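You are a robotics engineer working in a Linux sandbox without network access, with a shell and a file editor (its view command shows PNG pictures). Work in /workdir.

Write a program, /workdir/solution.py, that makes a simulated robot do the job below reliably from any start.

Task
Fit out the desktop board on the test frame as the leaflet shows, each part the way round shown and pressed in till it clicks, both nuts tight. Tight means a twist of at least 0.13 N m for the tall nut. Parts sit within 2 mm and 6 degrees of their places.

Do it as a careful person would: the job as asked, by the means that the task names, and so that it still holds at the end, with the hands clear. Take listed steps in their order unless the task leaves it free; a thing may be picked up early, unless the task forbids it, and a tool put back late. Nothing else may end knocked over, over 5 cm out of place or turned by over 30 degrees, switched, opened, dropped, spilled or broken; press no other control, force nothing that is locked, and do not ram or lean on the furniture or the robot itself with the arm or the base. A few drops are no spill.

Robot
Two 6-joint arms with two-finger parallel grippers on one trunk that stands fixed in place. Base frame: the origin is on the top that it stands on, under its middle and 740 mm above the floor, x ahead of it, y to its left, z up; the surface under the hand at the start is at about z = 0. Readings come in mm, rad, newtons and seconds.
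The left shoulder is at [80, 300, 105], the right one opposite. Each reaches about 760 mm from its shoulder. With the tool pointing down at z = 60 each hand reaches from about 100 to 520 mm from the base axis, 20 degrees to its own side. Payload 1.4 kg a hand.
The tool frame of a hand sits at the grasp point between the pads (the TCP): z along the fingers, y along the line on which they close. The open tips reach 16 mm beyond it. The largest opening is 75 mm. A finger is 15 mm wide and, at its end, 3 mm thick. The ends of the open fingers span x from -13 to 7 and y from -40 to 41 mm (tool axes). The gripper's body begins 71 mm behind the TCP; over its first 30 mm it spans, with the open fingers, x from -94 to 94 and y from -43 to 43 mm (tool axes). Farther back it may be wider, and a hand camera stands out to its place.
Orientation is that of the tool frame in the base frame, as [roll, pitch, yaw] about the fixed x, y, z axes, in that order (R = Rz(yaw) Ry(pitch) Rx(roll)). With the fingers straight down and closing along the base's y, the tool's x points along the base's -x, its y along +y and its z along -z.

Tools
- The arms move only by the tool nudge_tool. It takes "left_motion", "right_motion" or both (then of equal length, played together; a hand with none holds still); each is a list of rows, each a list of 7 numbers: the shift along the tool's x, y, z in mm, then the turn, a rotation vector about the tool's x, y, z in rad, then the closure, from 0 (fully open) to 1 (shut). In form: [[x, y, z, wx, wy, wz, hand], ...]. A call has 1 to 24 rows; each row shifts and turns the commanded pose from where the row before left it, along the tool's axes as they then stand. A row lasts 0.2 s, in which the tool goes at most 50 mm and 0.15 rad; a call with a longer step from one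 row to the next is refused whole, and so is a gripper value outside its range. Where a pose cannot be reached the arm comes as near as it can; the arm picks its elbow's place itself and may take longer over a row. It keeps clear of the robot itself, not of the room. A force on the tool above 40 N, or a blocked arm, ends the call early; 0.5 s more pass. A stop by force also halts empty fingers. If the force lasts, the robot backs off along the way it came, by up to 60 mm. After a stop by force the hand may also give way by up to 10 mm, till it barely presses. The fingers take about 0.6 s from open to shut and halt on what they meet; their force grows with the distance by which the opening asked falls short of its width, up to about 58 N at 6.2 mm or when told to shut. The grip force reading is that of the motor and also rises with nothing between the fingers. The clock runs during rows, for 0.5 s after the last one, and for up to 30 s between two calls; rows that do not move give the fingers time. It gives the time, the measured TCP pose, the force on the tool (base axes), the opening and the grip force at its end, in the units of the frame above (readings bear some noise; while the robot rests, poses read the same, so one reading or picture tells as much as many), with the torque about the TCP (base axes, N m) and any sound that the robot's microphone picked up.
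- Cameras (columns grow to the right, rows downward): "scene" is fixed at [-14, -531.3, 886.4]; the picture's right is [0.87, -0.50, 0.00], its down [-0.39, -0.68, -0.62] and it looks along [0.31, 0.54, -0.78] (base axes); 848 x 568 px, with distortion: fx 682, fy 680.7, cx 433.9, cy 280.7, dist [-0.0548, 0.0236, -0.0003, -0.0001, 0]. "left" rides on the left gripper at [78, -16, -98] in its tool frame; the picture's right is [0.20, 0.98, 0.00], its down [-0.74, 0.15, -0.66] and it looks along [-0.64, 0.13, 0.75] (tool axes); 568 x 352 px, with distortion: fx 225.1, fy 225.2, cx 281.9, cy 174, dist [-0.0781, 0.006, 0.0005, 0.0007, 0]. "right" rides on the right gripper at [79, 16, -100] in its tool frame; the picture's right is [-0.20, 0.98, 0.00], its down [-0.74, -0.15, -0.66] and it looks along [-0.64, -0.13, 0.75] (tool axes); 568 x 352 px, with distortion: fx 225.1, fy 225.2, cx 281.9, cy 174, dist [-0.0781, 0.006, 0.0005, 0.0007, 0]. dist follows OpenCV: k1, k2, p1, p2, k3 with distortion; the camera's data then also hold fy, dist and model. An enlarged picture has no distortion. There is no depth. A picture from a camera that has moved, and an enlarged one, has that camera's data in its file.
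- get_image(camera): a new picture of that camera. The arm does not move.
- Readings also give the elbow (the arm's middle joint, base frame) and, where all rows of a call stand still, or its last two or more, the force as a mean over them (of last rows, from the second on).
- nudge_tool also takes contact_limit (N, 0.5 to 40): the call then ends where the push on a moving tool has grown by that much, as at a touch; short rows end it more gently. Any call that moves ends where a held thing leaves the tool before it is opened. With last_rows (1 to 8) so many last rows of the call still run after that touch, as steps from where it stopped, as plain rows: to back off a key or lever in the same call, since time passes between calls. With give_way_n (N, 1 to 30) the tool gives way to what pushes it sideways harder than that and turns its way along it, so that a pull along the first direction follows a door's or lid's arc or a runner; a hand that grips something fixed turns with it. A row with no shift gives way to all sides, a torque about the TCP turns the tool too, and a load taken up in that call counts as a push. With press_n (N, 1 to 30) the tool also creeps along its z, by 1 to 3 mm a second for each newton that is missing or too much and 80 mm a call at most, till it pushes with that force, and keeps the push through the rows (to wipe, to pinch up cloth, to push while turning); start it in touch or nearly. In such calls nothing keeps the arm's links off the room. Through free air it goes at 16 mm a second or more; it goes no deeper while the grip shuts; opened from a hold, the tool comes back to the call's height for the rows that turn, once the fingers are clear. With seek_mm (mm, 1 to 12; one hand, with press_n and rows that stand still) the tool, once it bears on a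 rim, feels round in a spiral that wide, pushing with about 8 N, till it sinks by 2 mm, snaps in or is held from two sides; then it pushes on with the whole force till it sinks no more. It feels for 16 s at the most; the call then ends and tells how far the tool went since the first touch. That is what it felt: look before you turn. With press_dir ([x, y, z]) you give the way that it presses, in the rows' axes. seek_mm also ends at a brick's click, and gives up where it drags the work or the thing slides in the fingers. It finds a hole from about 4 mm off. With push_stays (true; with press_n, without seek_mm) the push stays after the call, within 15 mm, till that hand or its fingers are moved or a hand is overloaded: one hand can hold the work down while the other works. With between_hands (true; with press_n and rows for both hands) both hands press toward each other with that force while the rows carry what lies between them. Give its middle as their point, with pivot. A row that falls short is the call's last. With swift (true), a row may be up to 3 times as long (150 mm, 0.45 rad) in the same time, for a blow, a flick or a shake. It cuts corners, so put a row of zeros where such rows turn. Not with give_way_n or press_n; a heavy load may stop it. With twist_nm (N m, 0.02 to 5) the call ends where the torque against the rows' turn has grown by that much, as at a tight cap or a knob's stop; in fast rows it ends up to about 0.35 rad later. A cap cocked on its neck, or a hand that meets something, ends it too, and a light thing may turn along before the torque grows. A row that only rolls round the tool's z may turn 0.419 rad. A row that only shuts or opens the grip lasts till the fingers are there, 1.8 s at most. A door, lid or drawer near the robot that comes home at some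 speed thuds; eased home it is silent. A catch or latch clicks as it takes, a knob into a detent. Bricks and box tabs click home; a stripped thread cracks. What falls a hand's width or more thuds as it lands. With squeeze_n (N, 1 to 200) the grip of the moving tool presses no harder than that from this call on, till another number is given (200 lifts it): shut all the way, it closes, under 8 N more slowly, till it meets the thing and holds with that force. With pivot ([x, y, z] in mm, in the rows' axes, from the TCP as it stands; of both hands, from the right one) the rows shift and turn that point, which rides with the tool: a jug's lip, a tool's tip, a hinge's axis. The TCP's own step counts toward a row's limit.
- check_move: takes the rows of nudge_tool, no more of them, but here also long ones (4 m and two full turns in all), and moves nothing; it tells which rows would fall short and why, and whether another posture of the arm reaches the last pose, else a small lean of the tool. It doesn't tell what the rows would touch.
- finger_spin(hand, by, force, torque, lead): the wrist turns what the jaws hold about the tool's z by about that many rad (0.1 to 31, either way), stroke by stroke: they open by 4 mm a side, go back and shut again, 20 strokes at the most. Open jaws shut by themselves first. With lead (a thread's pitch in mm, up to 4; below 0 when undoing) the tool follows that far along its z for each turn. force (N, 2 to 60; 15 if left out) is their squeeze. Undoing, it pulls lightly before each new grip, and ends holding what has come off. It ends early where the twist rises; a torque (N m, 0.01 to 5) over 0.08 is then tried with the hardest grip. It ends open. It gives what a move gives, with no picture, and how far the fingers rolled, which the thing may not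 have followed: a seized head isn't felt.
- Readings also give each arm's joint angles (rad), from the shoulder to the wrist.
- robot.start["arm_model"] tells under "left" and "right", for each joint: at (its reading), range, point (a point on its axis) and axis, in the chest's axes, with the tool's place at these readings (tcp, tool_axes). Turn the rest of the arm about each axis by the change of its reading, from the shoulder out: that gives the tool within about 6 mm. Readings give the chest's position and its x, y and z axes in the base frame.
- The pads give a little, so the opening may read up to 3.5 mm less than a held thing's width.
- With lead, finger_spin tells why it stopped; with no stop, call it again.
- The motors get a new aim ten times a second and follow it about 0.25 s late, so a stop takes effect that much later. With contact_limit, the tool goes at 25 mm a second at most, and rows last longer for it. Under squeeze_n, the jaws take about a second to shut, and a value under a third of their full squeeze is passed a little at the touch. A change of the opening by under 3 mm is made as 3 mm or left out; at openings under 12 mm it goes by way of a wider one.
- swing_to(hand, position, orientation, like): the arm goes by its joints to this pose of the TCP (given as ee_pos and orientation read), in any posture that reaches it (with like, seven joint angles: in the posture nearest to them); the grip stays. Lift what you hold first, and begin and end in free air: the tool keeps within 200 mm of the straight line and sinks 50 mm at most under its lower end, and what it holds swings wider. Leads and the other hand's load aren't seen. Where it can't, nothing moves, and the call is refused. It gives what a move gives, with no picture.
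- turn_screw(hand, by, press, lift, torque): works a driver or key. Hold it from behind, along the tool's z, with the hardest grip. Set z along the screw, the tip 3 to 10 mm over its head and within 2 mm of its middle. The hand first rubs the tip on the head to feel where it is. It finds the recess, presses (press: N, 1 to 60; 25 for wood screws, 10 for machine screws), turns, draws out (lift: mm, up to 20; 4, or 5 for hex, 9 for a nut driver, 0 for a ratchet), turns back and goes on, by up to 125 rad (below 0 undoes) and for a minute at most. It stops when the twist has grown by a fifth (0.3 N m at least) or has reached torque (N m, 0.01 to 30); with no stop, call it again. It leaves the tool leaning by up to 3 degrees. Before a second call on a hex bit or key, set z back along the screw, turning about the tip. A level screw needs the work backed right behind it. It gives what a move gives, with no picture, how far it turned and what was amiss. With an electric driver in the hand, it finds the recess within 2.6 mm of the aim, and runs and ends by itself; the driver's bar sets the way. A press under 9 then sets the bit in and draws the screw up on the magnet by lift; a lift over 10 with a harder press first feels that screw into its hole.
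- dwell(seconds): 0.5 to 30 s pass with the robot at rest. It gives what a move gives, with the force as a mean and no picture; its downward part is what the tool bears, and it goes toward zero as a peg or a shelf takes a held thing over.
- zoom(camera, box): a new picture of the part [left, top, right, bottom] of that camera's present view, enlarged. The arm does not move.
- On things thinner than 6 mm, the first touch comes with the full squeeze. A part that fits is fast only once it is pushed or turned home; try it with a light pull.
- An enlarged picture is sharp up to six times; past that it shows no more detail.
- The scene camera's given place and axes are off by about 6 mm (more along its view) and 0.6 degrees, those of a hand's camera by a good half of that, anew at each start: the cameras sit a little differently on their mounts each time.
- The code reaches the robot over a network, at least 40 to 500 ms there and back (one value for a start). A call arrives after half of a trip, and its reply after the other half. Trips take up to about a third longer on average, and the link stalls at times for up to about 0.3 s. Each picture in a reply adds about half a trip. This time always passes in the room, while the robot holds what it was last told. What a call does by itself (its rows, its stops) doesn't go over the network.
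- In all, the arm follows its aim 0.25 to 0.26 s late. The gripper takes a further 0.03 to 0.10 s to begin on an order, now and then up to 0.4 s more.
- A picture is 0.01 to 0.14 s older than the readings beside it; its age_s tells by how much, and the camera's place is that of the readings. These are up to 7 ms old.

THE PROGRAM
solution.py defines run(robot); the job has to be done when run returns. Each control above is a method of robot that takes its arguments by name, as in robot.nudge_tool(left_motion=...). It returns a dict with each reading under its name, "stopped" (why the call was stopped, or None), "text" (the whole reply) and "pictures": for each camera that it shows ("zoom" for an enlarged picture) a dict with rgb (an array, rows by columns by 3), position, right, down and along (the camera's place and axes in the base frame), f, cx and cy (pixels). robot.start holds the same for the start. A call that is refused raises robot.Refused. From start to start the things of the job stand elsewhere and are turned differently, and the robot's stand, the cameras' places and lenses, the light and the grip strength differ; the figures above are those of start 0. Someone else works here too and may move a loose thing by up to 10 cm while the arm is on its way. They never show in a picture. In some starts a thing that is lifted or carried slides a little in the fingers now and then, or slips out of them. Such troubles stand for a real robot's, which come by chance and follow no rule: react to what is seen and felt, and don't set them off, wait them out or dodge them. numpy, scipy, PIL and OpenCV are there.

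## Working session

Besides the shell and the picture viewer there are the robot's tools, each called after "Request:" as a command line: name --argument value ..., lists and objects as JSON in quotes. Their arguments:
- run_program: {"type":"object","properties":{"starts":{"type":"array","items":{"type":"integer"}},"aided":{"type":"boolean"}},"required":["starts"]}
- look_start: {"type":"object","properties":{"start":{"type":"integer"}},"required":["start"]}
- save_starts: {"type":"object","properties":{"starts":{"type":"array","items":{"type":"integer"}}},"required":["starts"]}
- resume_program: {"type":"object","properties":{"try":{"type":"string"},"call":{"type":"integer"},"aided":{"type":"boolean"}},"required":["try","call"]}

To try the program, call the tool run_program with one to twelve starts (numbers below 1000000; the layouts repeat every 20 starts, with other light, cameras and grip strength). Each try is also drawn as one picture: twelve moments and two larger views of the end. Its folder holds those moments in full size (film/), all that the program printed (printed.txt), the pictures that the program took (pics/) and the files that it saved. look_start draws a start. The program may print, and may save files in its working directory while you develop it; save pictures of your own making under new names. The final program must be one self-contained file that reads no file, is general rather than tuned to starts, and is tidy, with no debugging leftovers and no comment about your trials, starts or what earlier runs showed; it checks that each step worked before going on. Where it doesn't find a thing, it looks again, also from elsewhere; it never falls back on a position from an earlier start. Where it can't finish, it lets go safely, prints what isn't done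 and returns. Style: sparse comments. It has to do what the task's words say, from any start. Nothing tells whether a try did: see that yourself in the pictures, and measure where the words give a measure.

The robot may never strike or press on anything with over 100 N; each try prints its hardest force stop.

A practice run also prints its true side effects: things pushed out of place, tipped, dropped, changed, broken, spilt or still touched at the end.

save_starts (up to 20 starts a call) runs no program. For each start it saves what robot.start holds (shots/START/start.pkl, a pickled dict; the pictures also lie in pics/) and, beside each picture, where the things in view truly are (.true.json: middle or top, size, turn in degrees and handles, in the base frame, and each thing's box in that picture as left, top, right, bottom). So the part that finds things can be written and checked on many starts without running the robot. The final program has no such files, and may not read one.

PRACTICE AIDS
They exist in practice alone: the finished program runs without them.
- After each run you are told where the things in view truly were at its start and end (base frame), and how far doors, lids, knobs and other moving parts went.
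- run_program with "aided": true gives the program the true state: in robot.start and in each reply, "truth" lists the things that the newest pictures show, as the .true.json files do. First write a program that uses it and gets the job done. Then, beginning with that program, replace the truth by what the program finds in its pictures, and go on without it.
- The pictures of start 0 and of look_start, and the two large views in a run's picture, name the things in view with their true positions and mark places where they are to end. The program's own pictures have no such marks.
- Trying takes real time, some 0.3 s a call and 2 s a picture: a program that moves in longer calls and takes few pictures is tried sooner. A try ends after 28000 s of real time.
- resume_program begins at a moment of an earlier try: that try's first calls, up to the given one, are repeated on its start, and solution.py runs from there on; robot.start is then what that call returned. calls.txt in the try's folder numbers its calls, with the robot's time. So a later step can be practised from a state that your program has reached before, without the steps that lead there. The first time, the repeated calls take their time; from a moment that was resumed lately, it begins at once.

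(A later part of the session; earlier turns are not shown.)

```bash
cd /workdir; wc -l src/*.py dev/*.py
```

```text
   248 src/a_geom.py
   126 src/b_models.py
   172 src/c_parts.py
   239 src/d_vision.py
   232 src/e_find.py
   172 src/f_arm.py
   252 src/g_rig.py
    95 src/h_survey.py
   160 src/i_plan.py
   168 src/j_handle.py
   197 src/k_fit.py
   222 src/l_job.py
    18 dev/armpic.py
    36 dev/at.py
   128 dev/base.py
    11 dev/br.py
     6 dev/build.py
    18 dev/c1.py
    92 dev/cad.py
    67 dev/cad2.py
    25 dev/cal0.py
    21 dev/col.py
    31 dev/dbg.py
    32 dev/det.py
    17 dev/det2.py
     2 dev/ed.py
    62 dev/exp1.py
    27 dev/exp2.py
    23 dev/exp3.py
    49 dev/exp4.py
    31 dev/exp5.py
    21 dev/exp6.py
    31 dev/exp7.py
    22 dev/fake.py
    24 dev/fit8.py
    14 dev/fit_board.py
    38 dev/fit_board2.py
    16 dev/fit_finger.py
    32 dev/fit_parts.py
    50 dev/full.py
    11 dev/fv.py
    10 dev/fv2.py
     9 dev/gf.py
    19 dev/gk.py
    37 dev/gk2.py
    22 dev/grip0.py
    20 dev/guard.py
    60 dev/hooks.py
    23 dev/k0.py
    34 dev/k1.py
    20 dev/lg.py
    15 dev/lint.py
    10 dev/mk_survey.py
    15 dev/mont.py
    12 dev/nom.py
    18 dev/o1.py
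    11 dev/oor.py
    21 dev/oor2.py
    13 dev/ortho.py
    21 dev/pl.py
    11 dev/pl2.py
    13 dev/pl3.py
    19 dev/pl4.py
    45 dev/proxy.py
     9 dev/r1.py
     6 dev/r2.py
    18 dev/rect.py
    56 dev/refit.py
     8 dev/rp1.py
     2 dev/rp2.py
    41 dev/sfm.py
    43 dev/sfm2.py
     6 dev/show.py
  2283 dev/sol.py
  1706 dev/sol_011.py
  2229 dev/sol_022.py
  2283 dev/sol_024.py
  1304 dev/sol_old.py
    19 dev/trk.py
    12 dev/trk2.py
    28 dev/views.py
 13769 total
```

```bash
cd /workdir; cat src/a_geom.py src/f_arm.py src/g_rig.py
```

```text
"""Fits out the desktop board: model-based vision, self-calibration, planned grips and felt presses."""
import itertools
import re
from contextlib import suppress
from functools import lru_cache

import cv2
import numpy as np
from scipy.optimize import least_squares
from scipy.spatial import cKDTree
from scipy.spatial.transform import Rotation

PI = np.pi
EX, EY, EZ = np.eye(3)


# ---------------------------------------------------------------- geometry

def spin(axis, a):
    """The turns by angles a about a main axis."""
    a, (i, j) = np.asarray(a, float), ((1, 2), (2, 0), (0, 1))[axis]
    R = np.zeros(a.shape + (3, 3))
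    R[..., axis, axis] = 1
    R[..., i, i] = R[..., j, j] = np.cos(a)
    R[..., j, i] = np.sin(a)
    R[..., i, j] = -R[..., j, i]
    return R


def rx(a):
    return spin(0, a)


def ry(a):
    return spin(1, a)


def rz(a):
    return spin(2, a)


def pose(R, p=(0, 0, 0)):
    T = np.zeros(np.broadcast_shapes(np.shape(R)[:-2], np.shape(p)[:-1]) + (4, 4))
    T[..., :3, :3], T[..., :3, 3], T[..., 3, 3] = R, p, 1
    return T


def shift(*p):
    return pose(np.eye(3), p[0] if len(p) == 1 else p)


def inv(T):
    R = np.swapaxes(T[..., :3, :3], -1, -2)
    return pose(R, -(R @ T[..., :3, 3:])[..., 0])


def app(T, P):
    return np.asarray(P, float) @ T[:3, :3].T + T[:3, 3]


def rmat(v):
    return cv2.Rodrigues(np.array(v, float))[0]


def rvec(R):
    s = np.array([R[2, 1] - R[1, 2], R[0, 2] - R[2, 0], R[1, 0] - R[0, 1]]) / 2
    c, n = (R[0, 0] + R[1, 1] + R[2, 2] - 1) / 2, np.linalg.norm(s)
    if c < -0.9:
        return Rotation.from_matrix(R[:3, :3]).as_rotvec()
    return s * np.arctan2(n, c) / n if n > 1e-12 else s


def step(x):
    return pose(rmat(x[3:6]), x[:3])


def twist(T):
    return np.r_[T[:3, 3], rvec(T)]


def rigid(T):
    """A pose freed of rounding errors."""
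    return step(twist(T))


def norm(v):
    return float(np.linalg.norm(v))


def unit(v):
    return np.asarray(v, float) / max(norm(v), 1e-12)


def angle(a, b):
    return float(np.arccos(np.clip(unit(a) @ unit(b), -1, 1)))


def swing(a, b):
    """The shortest turn that takes direction a to b."""
    axis = np.cross(a, b)
    if norm(axis) < 1e-9:
        axis = np.cross(a, EX if abs(unit(a)[0]) < 0.9 else EY)
    return rmat(unit(axis) * angle(a, b))


def turned(T, R, about):
    """Pose T turned by R (outer axes) about an outer point."""
    return pose(R, about - R @ about) @ T


def gap(A, B):
    return norm(A[:3, 3] - B[:3, 3]), norm(rvec(inv(A) @ B))


def blend(A, B, t):
    return pose(A[:3, :3] @ rmat(t * rvec(inv(A) @ B)), A[:3, 3] + t * (B[:3, 3] - A[:3, 3]))


# ---------------------------------------------------------------- solids

def loft(low, high, colour, top=None, round_=False, faint=False):
    """A convex solid between two polygons. Faint solids hide things but give no edges."""
    return [(np.array(low, float), np.array(high, float), colour, top or colour, round_, faint)]


def prism(outline, a0, a1, colour, axis=2, **style):
    return loft(np.insert(np.array(outline, float), axis, a0, 1), np.insert(np.array(outline, float), axis, a1, 1),
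                colour, **style)


def block(x0, x1, y0, y1, z0, z1, colour, **style):
    return prism([(x0, y0), (x1, y0), (x1, y1), (x0, y1)], z0, z1, colour, **style)


def box(x, y, sx, sy, z0, z1, colour, **style):
    return block(x - sx / 2, x + sx / 2, y - sy / 2, y + sy / 2, z0, z1, colour, **style)


def ring(x, y, d, n=20):
    a = np.arange(n) * 2 * PI / n
    return np.c_[x + d / 2 * np.cos(a), y + d / 2 * np.sin(a)]


def rod(x, y, d, z0, z1, colour, n=20, **style):
    return prism(ring(x, y, d, n), z0, z1, colour, round_=n > 8, **style)


def rounded(x, y, sx, sy, r):
    return [(x + np.sign(np.cos(a)) * (sx / 2 - r) + r * np.cos(a + d),
             y + np.sign(np.sin(a)) * (sy / 2 - r) + r * np.sin(a + d))
            for a in PI / 4 + np.arange(4) * PI / 2 for d in np.linspace(-PI / 4, PI / 4, 4)]


def taper(low, high, z0, z1, colour):
    return loft(np.insert(low, 2, z0, 1), np.insert(high, 2, z1, 1), colour, round_=True)


def wall(axis, a0, a1, inner, outer, z0, z1, bevel, colour, **style):
    """A wall along x (axis 0) or y, bevelled at the top of its inner side."""
    s = np.sign(outer - inner)
    return prism([(inner, z0), (outer, z0), (outer, z1), (inner + s * bevel, z1), (inner, z1 - bevel)],
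                 a0, a1, colour, axis, **style)


def slab(outline, y0, y1, colour, **style):
    return prism(outline, y0, y1, colour, 1, **style)


def pocket(x, y, sx, sy, ix, iy, z0, z1, bevel, colour, **style):
    return sum((wall(0, x - sx / 2, x + sx / 2, y + s * iy / 2, y + s * sy / 2, z0, z1, bevel, colour, **style)
                + wall(1, y - sy / 2, y + sy / 2, x + s * ix / 2, x + s * sx / 2, z0, z1, bevel, colour, **style)
                for s in (-1, 1)), [])


class Shape:
    """A union of convex solids, with its faces and edges. A shiny one shows no reliable colours."""

    def __init__(self, solids, shiny=False):
        self.solids, self.shiny = solids, shiny
        V, N, D, colours, E, faces, smooth, spans = [], [], [], [], [], [], [], []
        v0 = f0 = 0
        for low, high, colour, top, round_, faint in solids:
            n, P = len(low), np.vstack([low, high])
            i, j = np.arange(n), (np.arange(n) + 1) % n
            normals = np.vstack([np.cross(high[j] - low[i], high[i] - low[j]),
                                 np.cross(low[n // 3] - low[0], low[2 * n // 3] - low[0]),
                                 np.cross(high[n // 3] - high[0], high[2 * n // 3] - high[0])])
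            points = np.vstack([(low[i] + low[j] + high[i] + high[j]) / 4, low.mean(0), high.mean(0)])
            normals *= np.sign(np.sum(normals * (points - P.mean(0)), 1))[:, None]
            normals /= np.maximum(np.linalg.norm(normals, axis=1), 1e-12)[:, None]
            V.append(P)
            N.append(normals)
            D.append(np.sum(normals * points, 1))
            colours += [colour] * (n + 1) + [top]
            if not faint:
                E.append(v0 + np.vstack([np.c_[i, j], np.c_[i, j] + n, np.c_[j, j + n]]))
                faces.append(f0 + np.vstack([np.c_[i, 0 * i + n], np.c_[i, 0 * i + n + 1], np.c_[i, j]]))
                smooth += [False] * (2 * n) + [round_] * n
            spans.append((v0, v0 + 2 * n, f0, f0 + n + 2))
            v0, f0 = v0 + 2 * n, f0 + n + 2
        self.V, self.N, self.D = np.vstack(V), np.vstack(N), np.concatenate(D)
        self.colours = np.array(colours, float)
        self.E = np.vstack(E) if E else np.zeros((0, 2), int)
        self.faces = np.vstack(faces) if E else np.zeros((0, 2), int)
        self.smooth = np.array(smooth, bool)
        self.spans = np.array(spans)
        self.starts = self.spans[:, 0]
        self.lows, self.highs = np.minimum.reduceat(self.V, self.starts), np.maximum.reduceat(self.V, self.starts)
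        self.low, self.high = self.V.min(0), self.V.max(0)
        self.centre, self.radius = (self.low + self.high) / 2, norm(self.high - self.low) / 2

    @lru_cache(maxsize=64)
    def cloud(self, spacing):
        """Points all over the surface."""
        points = []
        for low, high, *_ in self.solids:
            for i in range(len(low)):
                a, b, c, d = low[i], low[i - 1], high[i], high[i - 1]
                for p, q, r, s in (a, b, c, d), (a, b, *[low.mean(0)] * 2), (c, d, *[high.mean(0)] * 2):
                    u = np.linspace(0, 1, int(max(norm(q - p), norm(s - r)) / spacing) + 2)[:, None, None]
                    v = np.linspace(0, 1, int(max(norm(r - p), norm(s - q)) / spacing) + 2)[:, None]
                    points.append(((p + u * (q - p)) * (1 - v) + (r + u * (s - r)) * v).reshape(-1, 3))
        points = np.vstack(points)
        points = points[np.argsort(-np.linalg.norm(points - self.centre, axis=1))]
        return points[np.unique(np.round(points / spacing), axis=0, return_index=True)[1]]

    def distance(self, P, reach):
        """How near points P come, up to reach; below zero if one lies inside."""
        P = P[np.all((P > self.low - reach) & (P < self.high + reach), 1)]
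        if not len(P):
            return reach
        spans = self.spans[np.all((self.lows < P.max(0) + reach) & (self.highs > P.min(0) - reach), 1), 2:]
        if not len(spans):
            return reach
        counts = spans[:, 1] - spans[:, 0]
        firsts = np.cumsum(counts) - counts
        faces = np.arange(counts.sum()) + np.repeat(spans[:, 0] - firsts, counts)
        return min(reach, float(np.maximum.reduceat(P @ self.N[faces].T - self.D[faces], firsts, 1).min()))


def clearance(P, scene, reach):
    """How near points P come to a scene, a list of shapes with their poses."""
    low, high = P.min(0), P.max(0)
    for shape, T in scene:
        centre = app(T, shape.centre)
        if norm(centre - np.clip(centre, low, high)) < shape.radius + reach:
            reach = min(reach, shape.distance((P - T[:3, 3]) @ T[:3, :3], max(reach, 0.0)))
    return reach


# ---------------------------------------------------------------- arms

JOINT_LOW = np.array([-2.58, -1.535, 0.035, -1.535, 0.035, -2.059])
JOINT_HIGH = np.array([3.019, 2.059, 3.054, 1.535, 3.106, 2.059])
UPPER, FORE, BEND, WRIST, TCP = 264.0, np.hypot(60, 245), np.arctan2(60, 245), 74.0, np.array([44, 0, 166.35])
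OPEN = 75.0
# Spreads of the arm's errors: joint offsets, base pose, camera mount, and the sag of four joints.
ERROR_SPREAD = np.r_[[0.025] * 5, 0.04, 20, 20, 4, 0.008, 0.012, 0.05, [0.5] * 3, [0.004] * 3, 8e-4, 12e-4, 4e-3, 5e-3]
SAG = np.array([10e-4, 18e-4, 7e-3, 12e-3])


def chain(side, q):
    """Shoulder, elbow, the two wrist joints and the tool's pose, in the base frame."""
    R = rz(side * q[..., 0])
    shoulder = np.array([60, -300 * side, 105]) + 20 * R[..., 0]
    elbow = shoulder + UPPER * (R @ ry(q[..., 1]))[..., 2]
    wrist = elbow + FORE * (R @ ry(q[..., 1] + q[..., 2] - BEND))[..., 2]
    R = R @ ry(q[..., 1] + q[..., 2] + q[..., 3])
    flange = wrist + WRIST * R[..., 2]
    R = R @ rx(side * (q[..., 4] - PI / 2)) @ rz(side * q[..., 5])
    return shoulder, elbow, wrist, flange, pose(R, flange + R @ TCP)


def inverse(side, T):
    """The joint angles for tool poses in the base frame; NaN where they are too far."""
    R = T[..., :3, :3]
    w = T[..., :3, 3] - R @ TCP - [60, -300 * side, 105]
    yaw = np.arctan2(w[..., 1], w[..., 0])
    R = rz(-yaw) @ R
    pitch = np.arctan2(R[..., 0, 2], R[..., 2, 2]) % (2 * PI)
    R = ry(-pitch) @ R
    r, z = np.hypot(w[..., 0], w[..., 1]) - 20 - WRIST * np.sin(pitch), w[..., 2] - WRIST * np.cos(pitch)
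    k = (r * r + z * z - UPPER ** 2 - FORE ** 2) / (2 * UPPER * FORE)
    bend = np.arccos(np.where(abs(k) < 1, k, np.nan))
    lift = np.arctan2(r, z) - np.arctan2(FORE * np.sin(bend), UPPER + FORE * np.cos(bend))
    return np.stack([side * yaw, lift, bend + BEND, pitch - lift - bend - BEND,
                     PI / 2 + side * np.arctan2(-R[..., 1, 2], R[..., 2, 2]),
                     side * np.arctan2(-R[..., 0, 1], R[..., 0, 0])], -1)


def gravity(q):
    """The weight's rough torque on joints two to five, in N m."""
    pitch, lean = q[..., 1] + q[..., 2] + q[..., 3], q[..., 4] - PI / 2
    wrist = (0.9 + 0.64 * np.cos(lean)) * np.sin(pitch)
    elbow = wrist + 4.8 * np.sin(q[..., 1] + q[..., 2] - BEND)
    return np.stack([elbow + 7.9 * np.sin(q[..., 1]), elbow, wrist, 0.64 * np.sin(lean) * np.cos(pitch)], -1)


def strain(q):
    """How awkward postures are; infinite where they are out of range."""
    room = np.minimum(q - JOINT_LOW, JOINT_HIGH - q)
    room[..., 2] = np.minimum(room[..., 2], (q[..., 2] - BEND - 0.3) / 2)
    room[..., 4] -= 0.25
    cost = np.sum(np.maximum(0, 1 - room / 0.3) ** 2, -1)
    return np.where(np.all(room > 0.04, -1), cost, np.inf)


def camera_pose(picture):
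    u, _, v = np.linalg.svd(np.column_stack([picture["right"], picture["down"], picture["along"]]))
    return pose(u @ v, picture["position"])


class Arm:
    """One arm: its readings, what its camera has taught about their errors, and a fix for the place it is at."""
    fix = HERE

    def __init__(self, name, start):
        self.name, self.side = name, 1 if name == "right" else -1
        self.take(start)
        self.lens = start["pictures"][name]
        self.mount = self.stated_mount = inv(self.reading) @ camera_pose(self.lens)
        self.rough_base = shift(-330, 0, TABLE_Z)
        self.errors, self.sightings = np.zeros(len(ERROR_SPREAD)), []
        self.gain = np.ones(3, np.float32)
        self.closure = 0.0
        self.load = self.other = None

    def take(self, reply):
        self.reading = pose(Rotation.from_euler("xyz", reply[self.name + "_orientation"]).as_matrix(),
                            reply[self.name + "_ee_pos"])
        fine, coarse = inverse(self.side, self.reading), np.delete(np.array(reply[self.name + "_joint angles"], float), 2)
        self.q = fine if np.all(abs(fine - coarse) < 0.1) else coarse
        self.opening = max(float(reply[self.name + "_opening"]), 0.0)
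        self.force = np.array(reply.get(self.name + "_mean force", reply[self.name + "_force"]), float)

    def droop(self, q):
        return self.errors[:6] + np.insert((SAG + self.errors[18:]) * gravity(q), [0, 4], 0, -1)

    @property
    def base(self):
        return self.fix @ self.rough_base @ step(self.errors[6:12])

    @property
    def eye(self):
        """The camera in the tool frame."""
        return self.mount @ step(self.errors[12:18])

    @property
    def tool(self):
        return self.tool_at(self.q)

    def tool_at(self, q):
        return self.base @ chain(self.side, q + self.droop(q))[-1]

    def joints(self, T):
        """The readings at which the tool truly stands at T."""
        q = inverse(self.side, inv(self.base) @ T)
        return q - self.droop(q - self.droop(q))

    def balls(self, q):
        """Centres of balls that cover the links, from the elbow's side to the wrist."""
        shoulder, elbow, wrist, flange, _ = chain(self.side, q + self.droop(q))
        knee = elbow + rz(self.side * q[..., 0]) @ ry(q[..., 1] + q[..., 2]) @ [-60, 0, 30]
        motor = rz(self.side * q[..., 0]) @ ry(q[..., 1] + q[..., 2] + q[..., 3]) @ [-62, 0, 0]
        centres = [*np.linspace(shoulder, elbow, 7), *np.linspace(knee, wrist, 7), (wrist + flange + motor) / 2,
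                   flange, flange + motor]
        return app(self.base, np.stack(centres, -2))

    def learn(self, C, covariance):
        """Refits the errors with one more measured camera pose."""
        self.sightings.append((self.q, C, np.linalg.inv(np.linalg.cholesky(covariance + np.diag(POSE_NOISE ** 2)))))
        Q, seen, white = map(np.array, zip(*self.sightings))

        def misfit(x):
            self.errors = x * ERROR_SPREAD
            D = inv(seen) @ self.tool_at(Q) @ self.eye
            miss = np.c_[D[:, :3, 3], Rotation.from_matrix(D[:, :3, :3]).as_rotvec()]
            miss = (white @ miss[..., None])[..., 0]
< truncated lines 379-381 >
...f.errors / ERROR_SPREAD, max_nfev=30).x)

    def doubt(self):
        """The covariance of the camera's present pose, in its own axes."""
        best, Q = self.errors, np.array([self.q] + [s[0] for s in self.sightings])
        back, slopes = inv(self.tool_at(Q) @ self.eye), []
        for change in np.diag(ERROR_SPREAD):
            self.errors = best + 1e-3 * change
            D = back @ self.tool_at(Q) @ self.eye
            slopes.append(np.c_[D[:, :3, 3], D[:, 2, 1], D[:, 0, 2], D[:, 1, 0]] / 1e-3)
        self.errors, J = best, np.stack(slopes, -1)
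        H = np.eye(len(best)) + sum((s[2] @ j).T @ (s[2] @ j) for s, j in zip(self.sightings, J[1:]))
        return J[0] @ np.linalg.solve(H, J[0].T) + np.diag(POSE_NOISE ** 2)


class Posture:
    """The room that an arm takes at readings q; a load is a shape and its pose in the tool frame."""
    LINK = 42.0

    def __init__(self, arm, q, opening, load=None):
        self.tool, self.balls = arm.tool_at(q), arm.balls(q)
        self.hand = self.cloud = app(self.tool, hand_cloud(arm.side, opening))
        self.shapes = [(hand_model(arm.side, round(opening)), self.tool)]
        if load:
            self.shapes.append((load[0], self.tool @ load[1]))
            self.cloud = np.vstack([self.hand, app(self.tool @ load[1], load[0].cloud(4))])

    def from_balls(self, balls):
        return float(np.min(np.linalg.norm(self.cloud[::3, None] - balls, axis=-1))) - self.LINK

    def room(self, scene, reach):
        return min(clearance(self.cloud, scene, reach), self.from_balls(self.balls[2:12]),
                   clearance(self.balls[8:], scene, reach + self.LINK) - self.LINK)

    def links_apart(self, other):
        links = np.min(np.linalg.norm(self.balls[:, None] - other.balls, axis=-1)) - 2 * self.LINK
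        return min(links, self.from_balls(other.balls), other.from_balls(self.balls)) - 10

    def apart(self, other, reach):
        return min(self.links_apart(other), clearance(self.cloud, other.shapes, reach))


# ---------------------------------------------------------------- moving and looking

SAFE_Z, MARGIN = 50.0, 12.0


class Trouble(Exception):
    """A step did not work."""


def straight(A, B, stride):
    distance, turn = gap(A, B)
    n = int(max(distance / stride, turn / 0.12)) + 1
    return [blend(A, B, (k + 1) / n) for k in range(n)]


def outlooks():
    """Ways from a target to the camera, and camera turns that show it clear of the fingers, ahead or to a side."""
    k = np.arange(150)
    height, around = 1 - 0.85 * k / len(k), 2.4 * k
    ways = np.c_[np.sqrt(1 - height ** 2) * np.cos(around), np.sqrt(1 - height ** 2) * np.sin(around), height]
    local = np.array([rz(roll) @ swing((aside, -0.42, 1), EZ) for aside in (0, -0.6, 0.6)
                      for roll in np.arange(14) * PI / 7])
    return np.repeat(ways, len(local), 0), np.concatenate([swing(EZ, -way) @ local for way in ways])


WAYS, OUTLOOKS = outlooks()


class Rig:
    """The robot's controls, with collision-checked moves."""

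    def __init__(self, robot):
        self.robot, self.things, self.chance = robot, [], np.random.default_rng(0)
        self.left, self.right = self.arms = Arm("left", robot.start), Arm("right", robot.start)
        self.left.other, self.right.other = self.right, self.left
        self.current, self.mishaps = None, []

    def call(self, control, **arguments):
        try:
            reply = getattr(self.robot, control)(**arguments)
        except self.robot.Refused as refusal:
            raise Trouble(f"{control} was refused: {refusal}") from refusal
        if "left_ee_pos" in reply:
            for arm in self.arms:
                arm.take(reply)
        for sound in re.findall("snap|click|pop", str(reply.get("heard"))):
            if self.current:
                self.current.clicks = 0 if sound == "pop" else self.current.clicks + 1
        for arm in self.arms:
            gone = arm.name + "_motion" in arguments and "left the tool" in str(reply.get("stopped"))
            if arm.load and arm.closure == 1 and (gone or arm.opening < arm.load.grip.least / 2 - 2):
                part = self.release(arm)
                part.lost = not part.planted
                raise Trouble(f"the {part.name} has slipped out of the fingers")
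        if "would meet" in reply.get("text", ""):
            raise Trouble("an arm is in the way")
        return reply

    @staticmethod
    def release(arm):
        part = arm.load
        part.T, part.holder, arm.load = part.T if part.planted else part.now, None, None
        return part

    def loose(self, *but):
        return [(t.shape, t.T) for t in self.things if t.T is not None and not (t.holder or t.lost or t in but)]

    def scene(self, *but):
        return [(FIXTURES, HERE), (TABLE, HERE), (BACKDROP, HERE), (STAND, self.left.base)] + self.loose(*but)

    @staticmethod
    def posture(arm, q=None):
        return Posture(arm, arm.q if q is None else q, arm.opening, arm.load and (arm.load.shape, arm.load.in_hand))

    def play(self, arm, path, **options):
        """Moves through joint readings, one row each."""
        poses = [arm.reading, *chain(arm.side, np.array(path))[-1]]
        rows = [[*map(float, twist(inv(A) @ B)), arm.closure] for A, B in zip(poses, poses[1:])]
        for i in range(0, len(rows), 24):
            reply = self.call("nudge_tool", **{arm.name + "_motion": rows[i:i + 24]}, **options)
            if reply["stopped"]:
                if options:
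                    break
                raise Trouble(f"the {arm.name} arm was {reply['stopped']}")
        return reply

    def follow(self, arm, poses, **options):
        path = arm.joints(np.array(poses))
        if not np.all((path > JOINT_LOW) & (path < JOINT_HIGH)):
            raise Trouble(f"the {arm.name} arm cannot go straight there")
        return self.play(arm, path, **options)

    def line(self, arm, T, stride=25.0, **options):
        return self.follow(arm, straight(arm.tool, T, stride), **options)

    def descend(self, arm, T):
        """Comes down on T from above, so that the joints' friction leaves the same lag each time."""
        top = shift(0, 0, 8) @ T
        return self.follow(arm, [*straight(arm.tool, top, 6), top, *straight(top, T, 1.5)])

    def press(self, arm, force, rows, **options):
        """Creeps straight down till the hand pushes with a force; the push stays."""
        lower = chain(arm.side, arm.joints(shift(0, 0, -5) @ arm.tool))[-1]
        return self.call("nudge_tool", **{arm.name + "_motion": [[0, 0, 0, 0, 0, 0, arm.closure]] * rows}, press_n=force,
                         press_dir=unit(app(inv(arm.reading), lower[:3, 3])).tolist(), **options)

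    def jaws(self, arm, opening, **options):
        arm.closure = float(np.clip(1 - opening / OPEN, 0, 1))
        return self.call("nudge_tool", **{arm.name + "_motion": [[0, 0, 0, 0, 0, 0, arm.closure]]}, **options)

    @staticmethod
    def divide(arm, corners, stride, turn):
        """Joint readings along a way through corners, in steps of at most stride mm and turn rad."""
        fine = np.vstack([np.linspace(a, b, 40) for a, b in zip(corners, corners[1:])])
        T = chain(arm.side, fine)[-1]
        D = inv(T[:-1]) @ T[1:]
        steps = np.maximum(np.linalg.norm(D[:, :3, 3], axis=1) / stride,
                           Rotation.from_matrix(D[:, :3, :3]).magnitude() / turn)
        along = np.r_[0, np.cumsum(steps)]
        marks = np.linspace(0, along[-1], int(along[-1]) + 2)
        return np.array([np.interp(marks, along, q) for q in fine.T]).T

    def route(self, arm, goal):
        """Corners of a free way to the readings goal, which climbs steeply from low ends."""
        scene, other = self.scene(), self.posture(arm.other)

        def survey(q):
            posture = self.posture(arm, q)
            return np.array([min(posture.room(scene, MARGIN), posture.apart(other, MARGIN)), posture.cloud[:, 2].min()])

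        def free(corners):
            path = self.divide(arm, corners, 10, 0.08)
            for k in sorted(range(1, len(path) - 1), key=lambda k: -(k & -k)):
                least = np.minimum(ends[0] + k * slope, ends[1] + (len(path) - 1 - k) * slope)
                if np.any(survey(path[k]) < np.minimum(least, [MARGIN - 2, SAFE_Z])):
                    return False
            return True

        def raised(q, by):
            lifted = arm.joints(shift(0, 0, by) @ arm.tool_at(q))
            return lifted if np.isfinite(strain(lifted)) else q - [0, by / 400, 0, 0, 0, 0]

        ends, slope = [survey(q) - [1.5, 6] for q in (arm.q, goal)], np.array([1.0, 3.5])
        middle = (arm.q + goal) / 2
        vias = [[]] + [via for by in (40, 80, 140) for via in (
            [raised(middle, by)], [raised(goal, by)], [raised(arm.q, by)], [raised(arm.q, by), raised(goal, by)])]
        for k in range(150):
            detour = middle + self.chance.normal(0, 0.2 + k / 300, 6) - [0, 0.2, 0, 0, 0, 0]
            vias.append([raised(arm.q, 50), detour, raised(goal, 50)] if k % 3 else [detour])
        for via in vias:
            if all(np.isfinite(strain(q)) for q in via) and free([arm.q, *via, goal]):
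                return [arm.q, *via, goal]
        return None

    def travel(self, arm, goal, corners=None):
        corners = corners or np.all(np.isfinite(goal)) and self.route(arm, goal)
        if not corners:
            raise Trouble(f"no free way for the {arm.name} arm")
        arm.fix = HERE
        self.play(arm, self.divide(arm, corners, 45, 0.14)[1:])
        if gap(arm.tool, arm.tool_at(goal))[0] > 20:
            raise Trouble(f"the {arm.name} arm fell short")

    def park(self, arm):
        """Takes an arm out of the other one's way."""
        goal = np.array([-0.45, 0.05, 1.25, 1.45, PI / 2, 0])
        if np.max(abs(goal - arm.q)[:3]) > 0.15:
            self.travel(arm, goal)

    def visit(self, arm, points, distances, cost, but=(), later=None):
        """Takes the camera to the best viewpoint with a free way, also clear of the other arm's later readings."""
        shunned, others = [], [self.posture(arm.other, q) for q in (later, None)]
        for _ in range(6):
            goal = self.viewpoint(arm, points, distances, lambda ways, q: cost(ways, q) + sum(
                3 * np.exp(-np.sum((q - other) ** 2, 1) / 1.5) for other in shunned), but, others)
            if corners := self.route(arm, goal):
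                return self.travel(arm, goal, corners)
            shunned.append(goal)
        raise Trouble(f"the {arm.name} camera finds no way to look")

    def viewpoint(self, arm, points, distances, cost, but, others):
        """Readings from which the camera sees the points, by least cost(directions to the camera, readings)."""
        centre = (points.min(0) + points.max(0)) / 2
        C = np.concatenate([pose(OUTLOOKS, centre + d * WAYS) for d in distances])
        q, ways = arm.joints(C @ inv(arm.eye)), np.tile(WAYS, (len(distances), 1))
        total = strain(q) + cost(ways, q) + 0.15 * np.max(abs(q - arm.q), 1) + 2 * np.sum(ways * C[:, :3, 2], 1) + 2
        total += np.repeat(0.25 * np.arange(len(distances)), len(OUTLOOKS))
        scene, other, best = self.scene(), others[0], (np.inf, None)
        cover, unseen = self.loose(*but) + [(FIXTURES, HERE)] + other.shapes[:1], {}
        order = np.argsort(np.nan_to_num(total, nan=np.inf, posinf=np.inf))[:min(np.isfinite(total).sum(), 4000)]
        for k in order[self.roughly_free(arm, q[order], other)][:700]:
            if total[k] >= best[0]:
                break
            place = tuple(C[k, :3, 3])
            if place not in unseen:
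                unseen[place] = 3 * self.hidden(C[k], points, cover, other.balls)
            if total[k] + unseen[place] < best[0]:
                posture = self.posture(arm, q[k])
                if (posture.cloud[:, 2].min() > 25 and posture.room(scene, 18) >= 18
                        and all(posture.apart(other, 18) >= 18 for other in others)):
                    best = total[k] + unseen[place], k
        if best[1] is None:
            raise Trouble(f"the {arm.name} camera finds no place to look from")
        return q[best[1]]

    @staticmethod
    def roughly_free(arm, q, other):
        """A quick test of many postures against the bench and the other arm."""
        tools, cloud = arm.tool_at(q), hand_cloud(arm.side, arm.opening)
        corners = cloud[np.unique(np.argmax(cloud @ Rotation.random(60, 0).apply(EZ).T, 0))]
        corners = corners @ np.swapaxes(tools[:, :3, :3], 1, 2) + tools[:, None, :3, 3]
        free, hand, links = corners[..., 2].min(1) > 25, cKDTree(other.cloud), cKDTree(other.balls)
        for P, size in (corners, 0), (arm.balls(q)[:, 6:], Posture.LINK + 5):
            for tree, least in (hand, size + 23), (links, size + Posture.LINK + 23):
                free &= tree.query(P, distance_upper_bound=least)[0].min(1) >= least
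        return free

    @staticmethod
    def hidden(C, points, cover, balls):
        """The share of the points that a camera at C cannot see."""
        camera, P = Camera(C, 225.0), app(inv(C), points)
        behind = camera.cast(camera.pixels(P), cover)[0] < P[:, 2] - 2
        B = app(inv(C), balls)
        t = np.clip(P @ B.T / np.sum(P * P, 1, keepdims=True), 0, 1)
        return np.mean(behind | (np.linalg.norm(t[..., None] * P[:, None] - B, axis=-1).min(1) < Posture.LINK))

    def snap(self, arm, box=None, stand=None):
        """A picture from the arm's camera, of the box if given."""
        if box is None:
            picture = self.call("get_image", camera=arm.name)["pictures"][arm.name]
        else:
            picture = self.call("zoom", camera=arm.name, box=[int(round(b)) for b in box])["pictures"]["zoom"]
        view = View(picture, arm.tool @ arm.eye, arm.gain)
        view.arm, view.stand = arm, stand or view.stand
        view.own = [(hand_model(arm.side, round(2 * arm.opening) / 2, True), inv(arm.eye))]
        view.others = [(hand_model(arm.other.side, round(arm.other.opening)), arm.other.tool)]
        return view

    def shoot(self, arm, points, spare=8.0, stand=None):
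        """A picture enlarged on the points, with spare mm around them."""
        lens, P = arm.lens, app(inv(arm.tool @ arm.eye), points)
        P[:, 2] = np.maximum(P[:, 2], 0.6 * np.hypot(P[:, 0], P[:, 1]))
        K = np.array([[lens["f"], 0, lens["cx"]], [0, lens["f"], lens["cy"]], [0, 0, 1]])
        size = np.array(lens["rgb"].shape[1::-1], float)
        uv = cv2.projectPoints(P, np.zeros(3), np.zeros(3), K, np.array(lens["dist"], float))[0][:, 0]
        pad = spare * lens["f"] / P[:, 2].mean()
        low, high = np.clip(uv.min(0) - pad, 0, size), np.clip(uv.max(0) + pad, 0, size)
        half = size / 2 * np.clip(np.max((high - low) / size), 1 / 6, 0.95)
        centre = np.clip((low + high) / 2, half, size - half)
        return self.snap(arm, [*(centre - half), *(centre + half)], stand)
```

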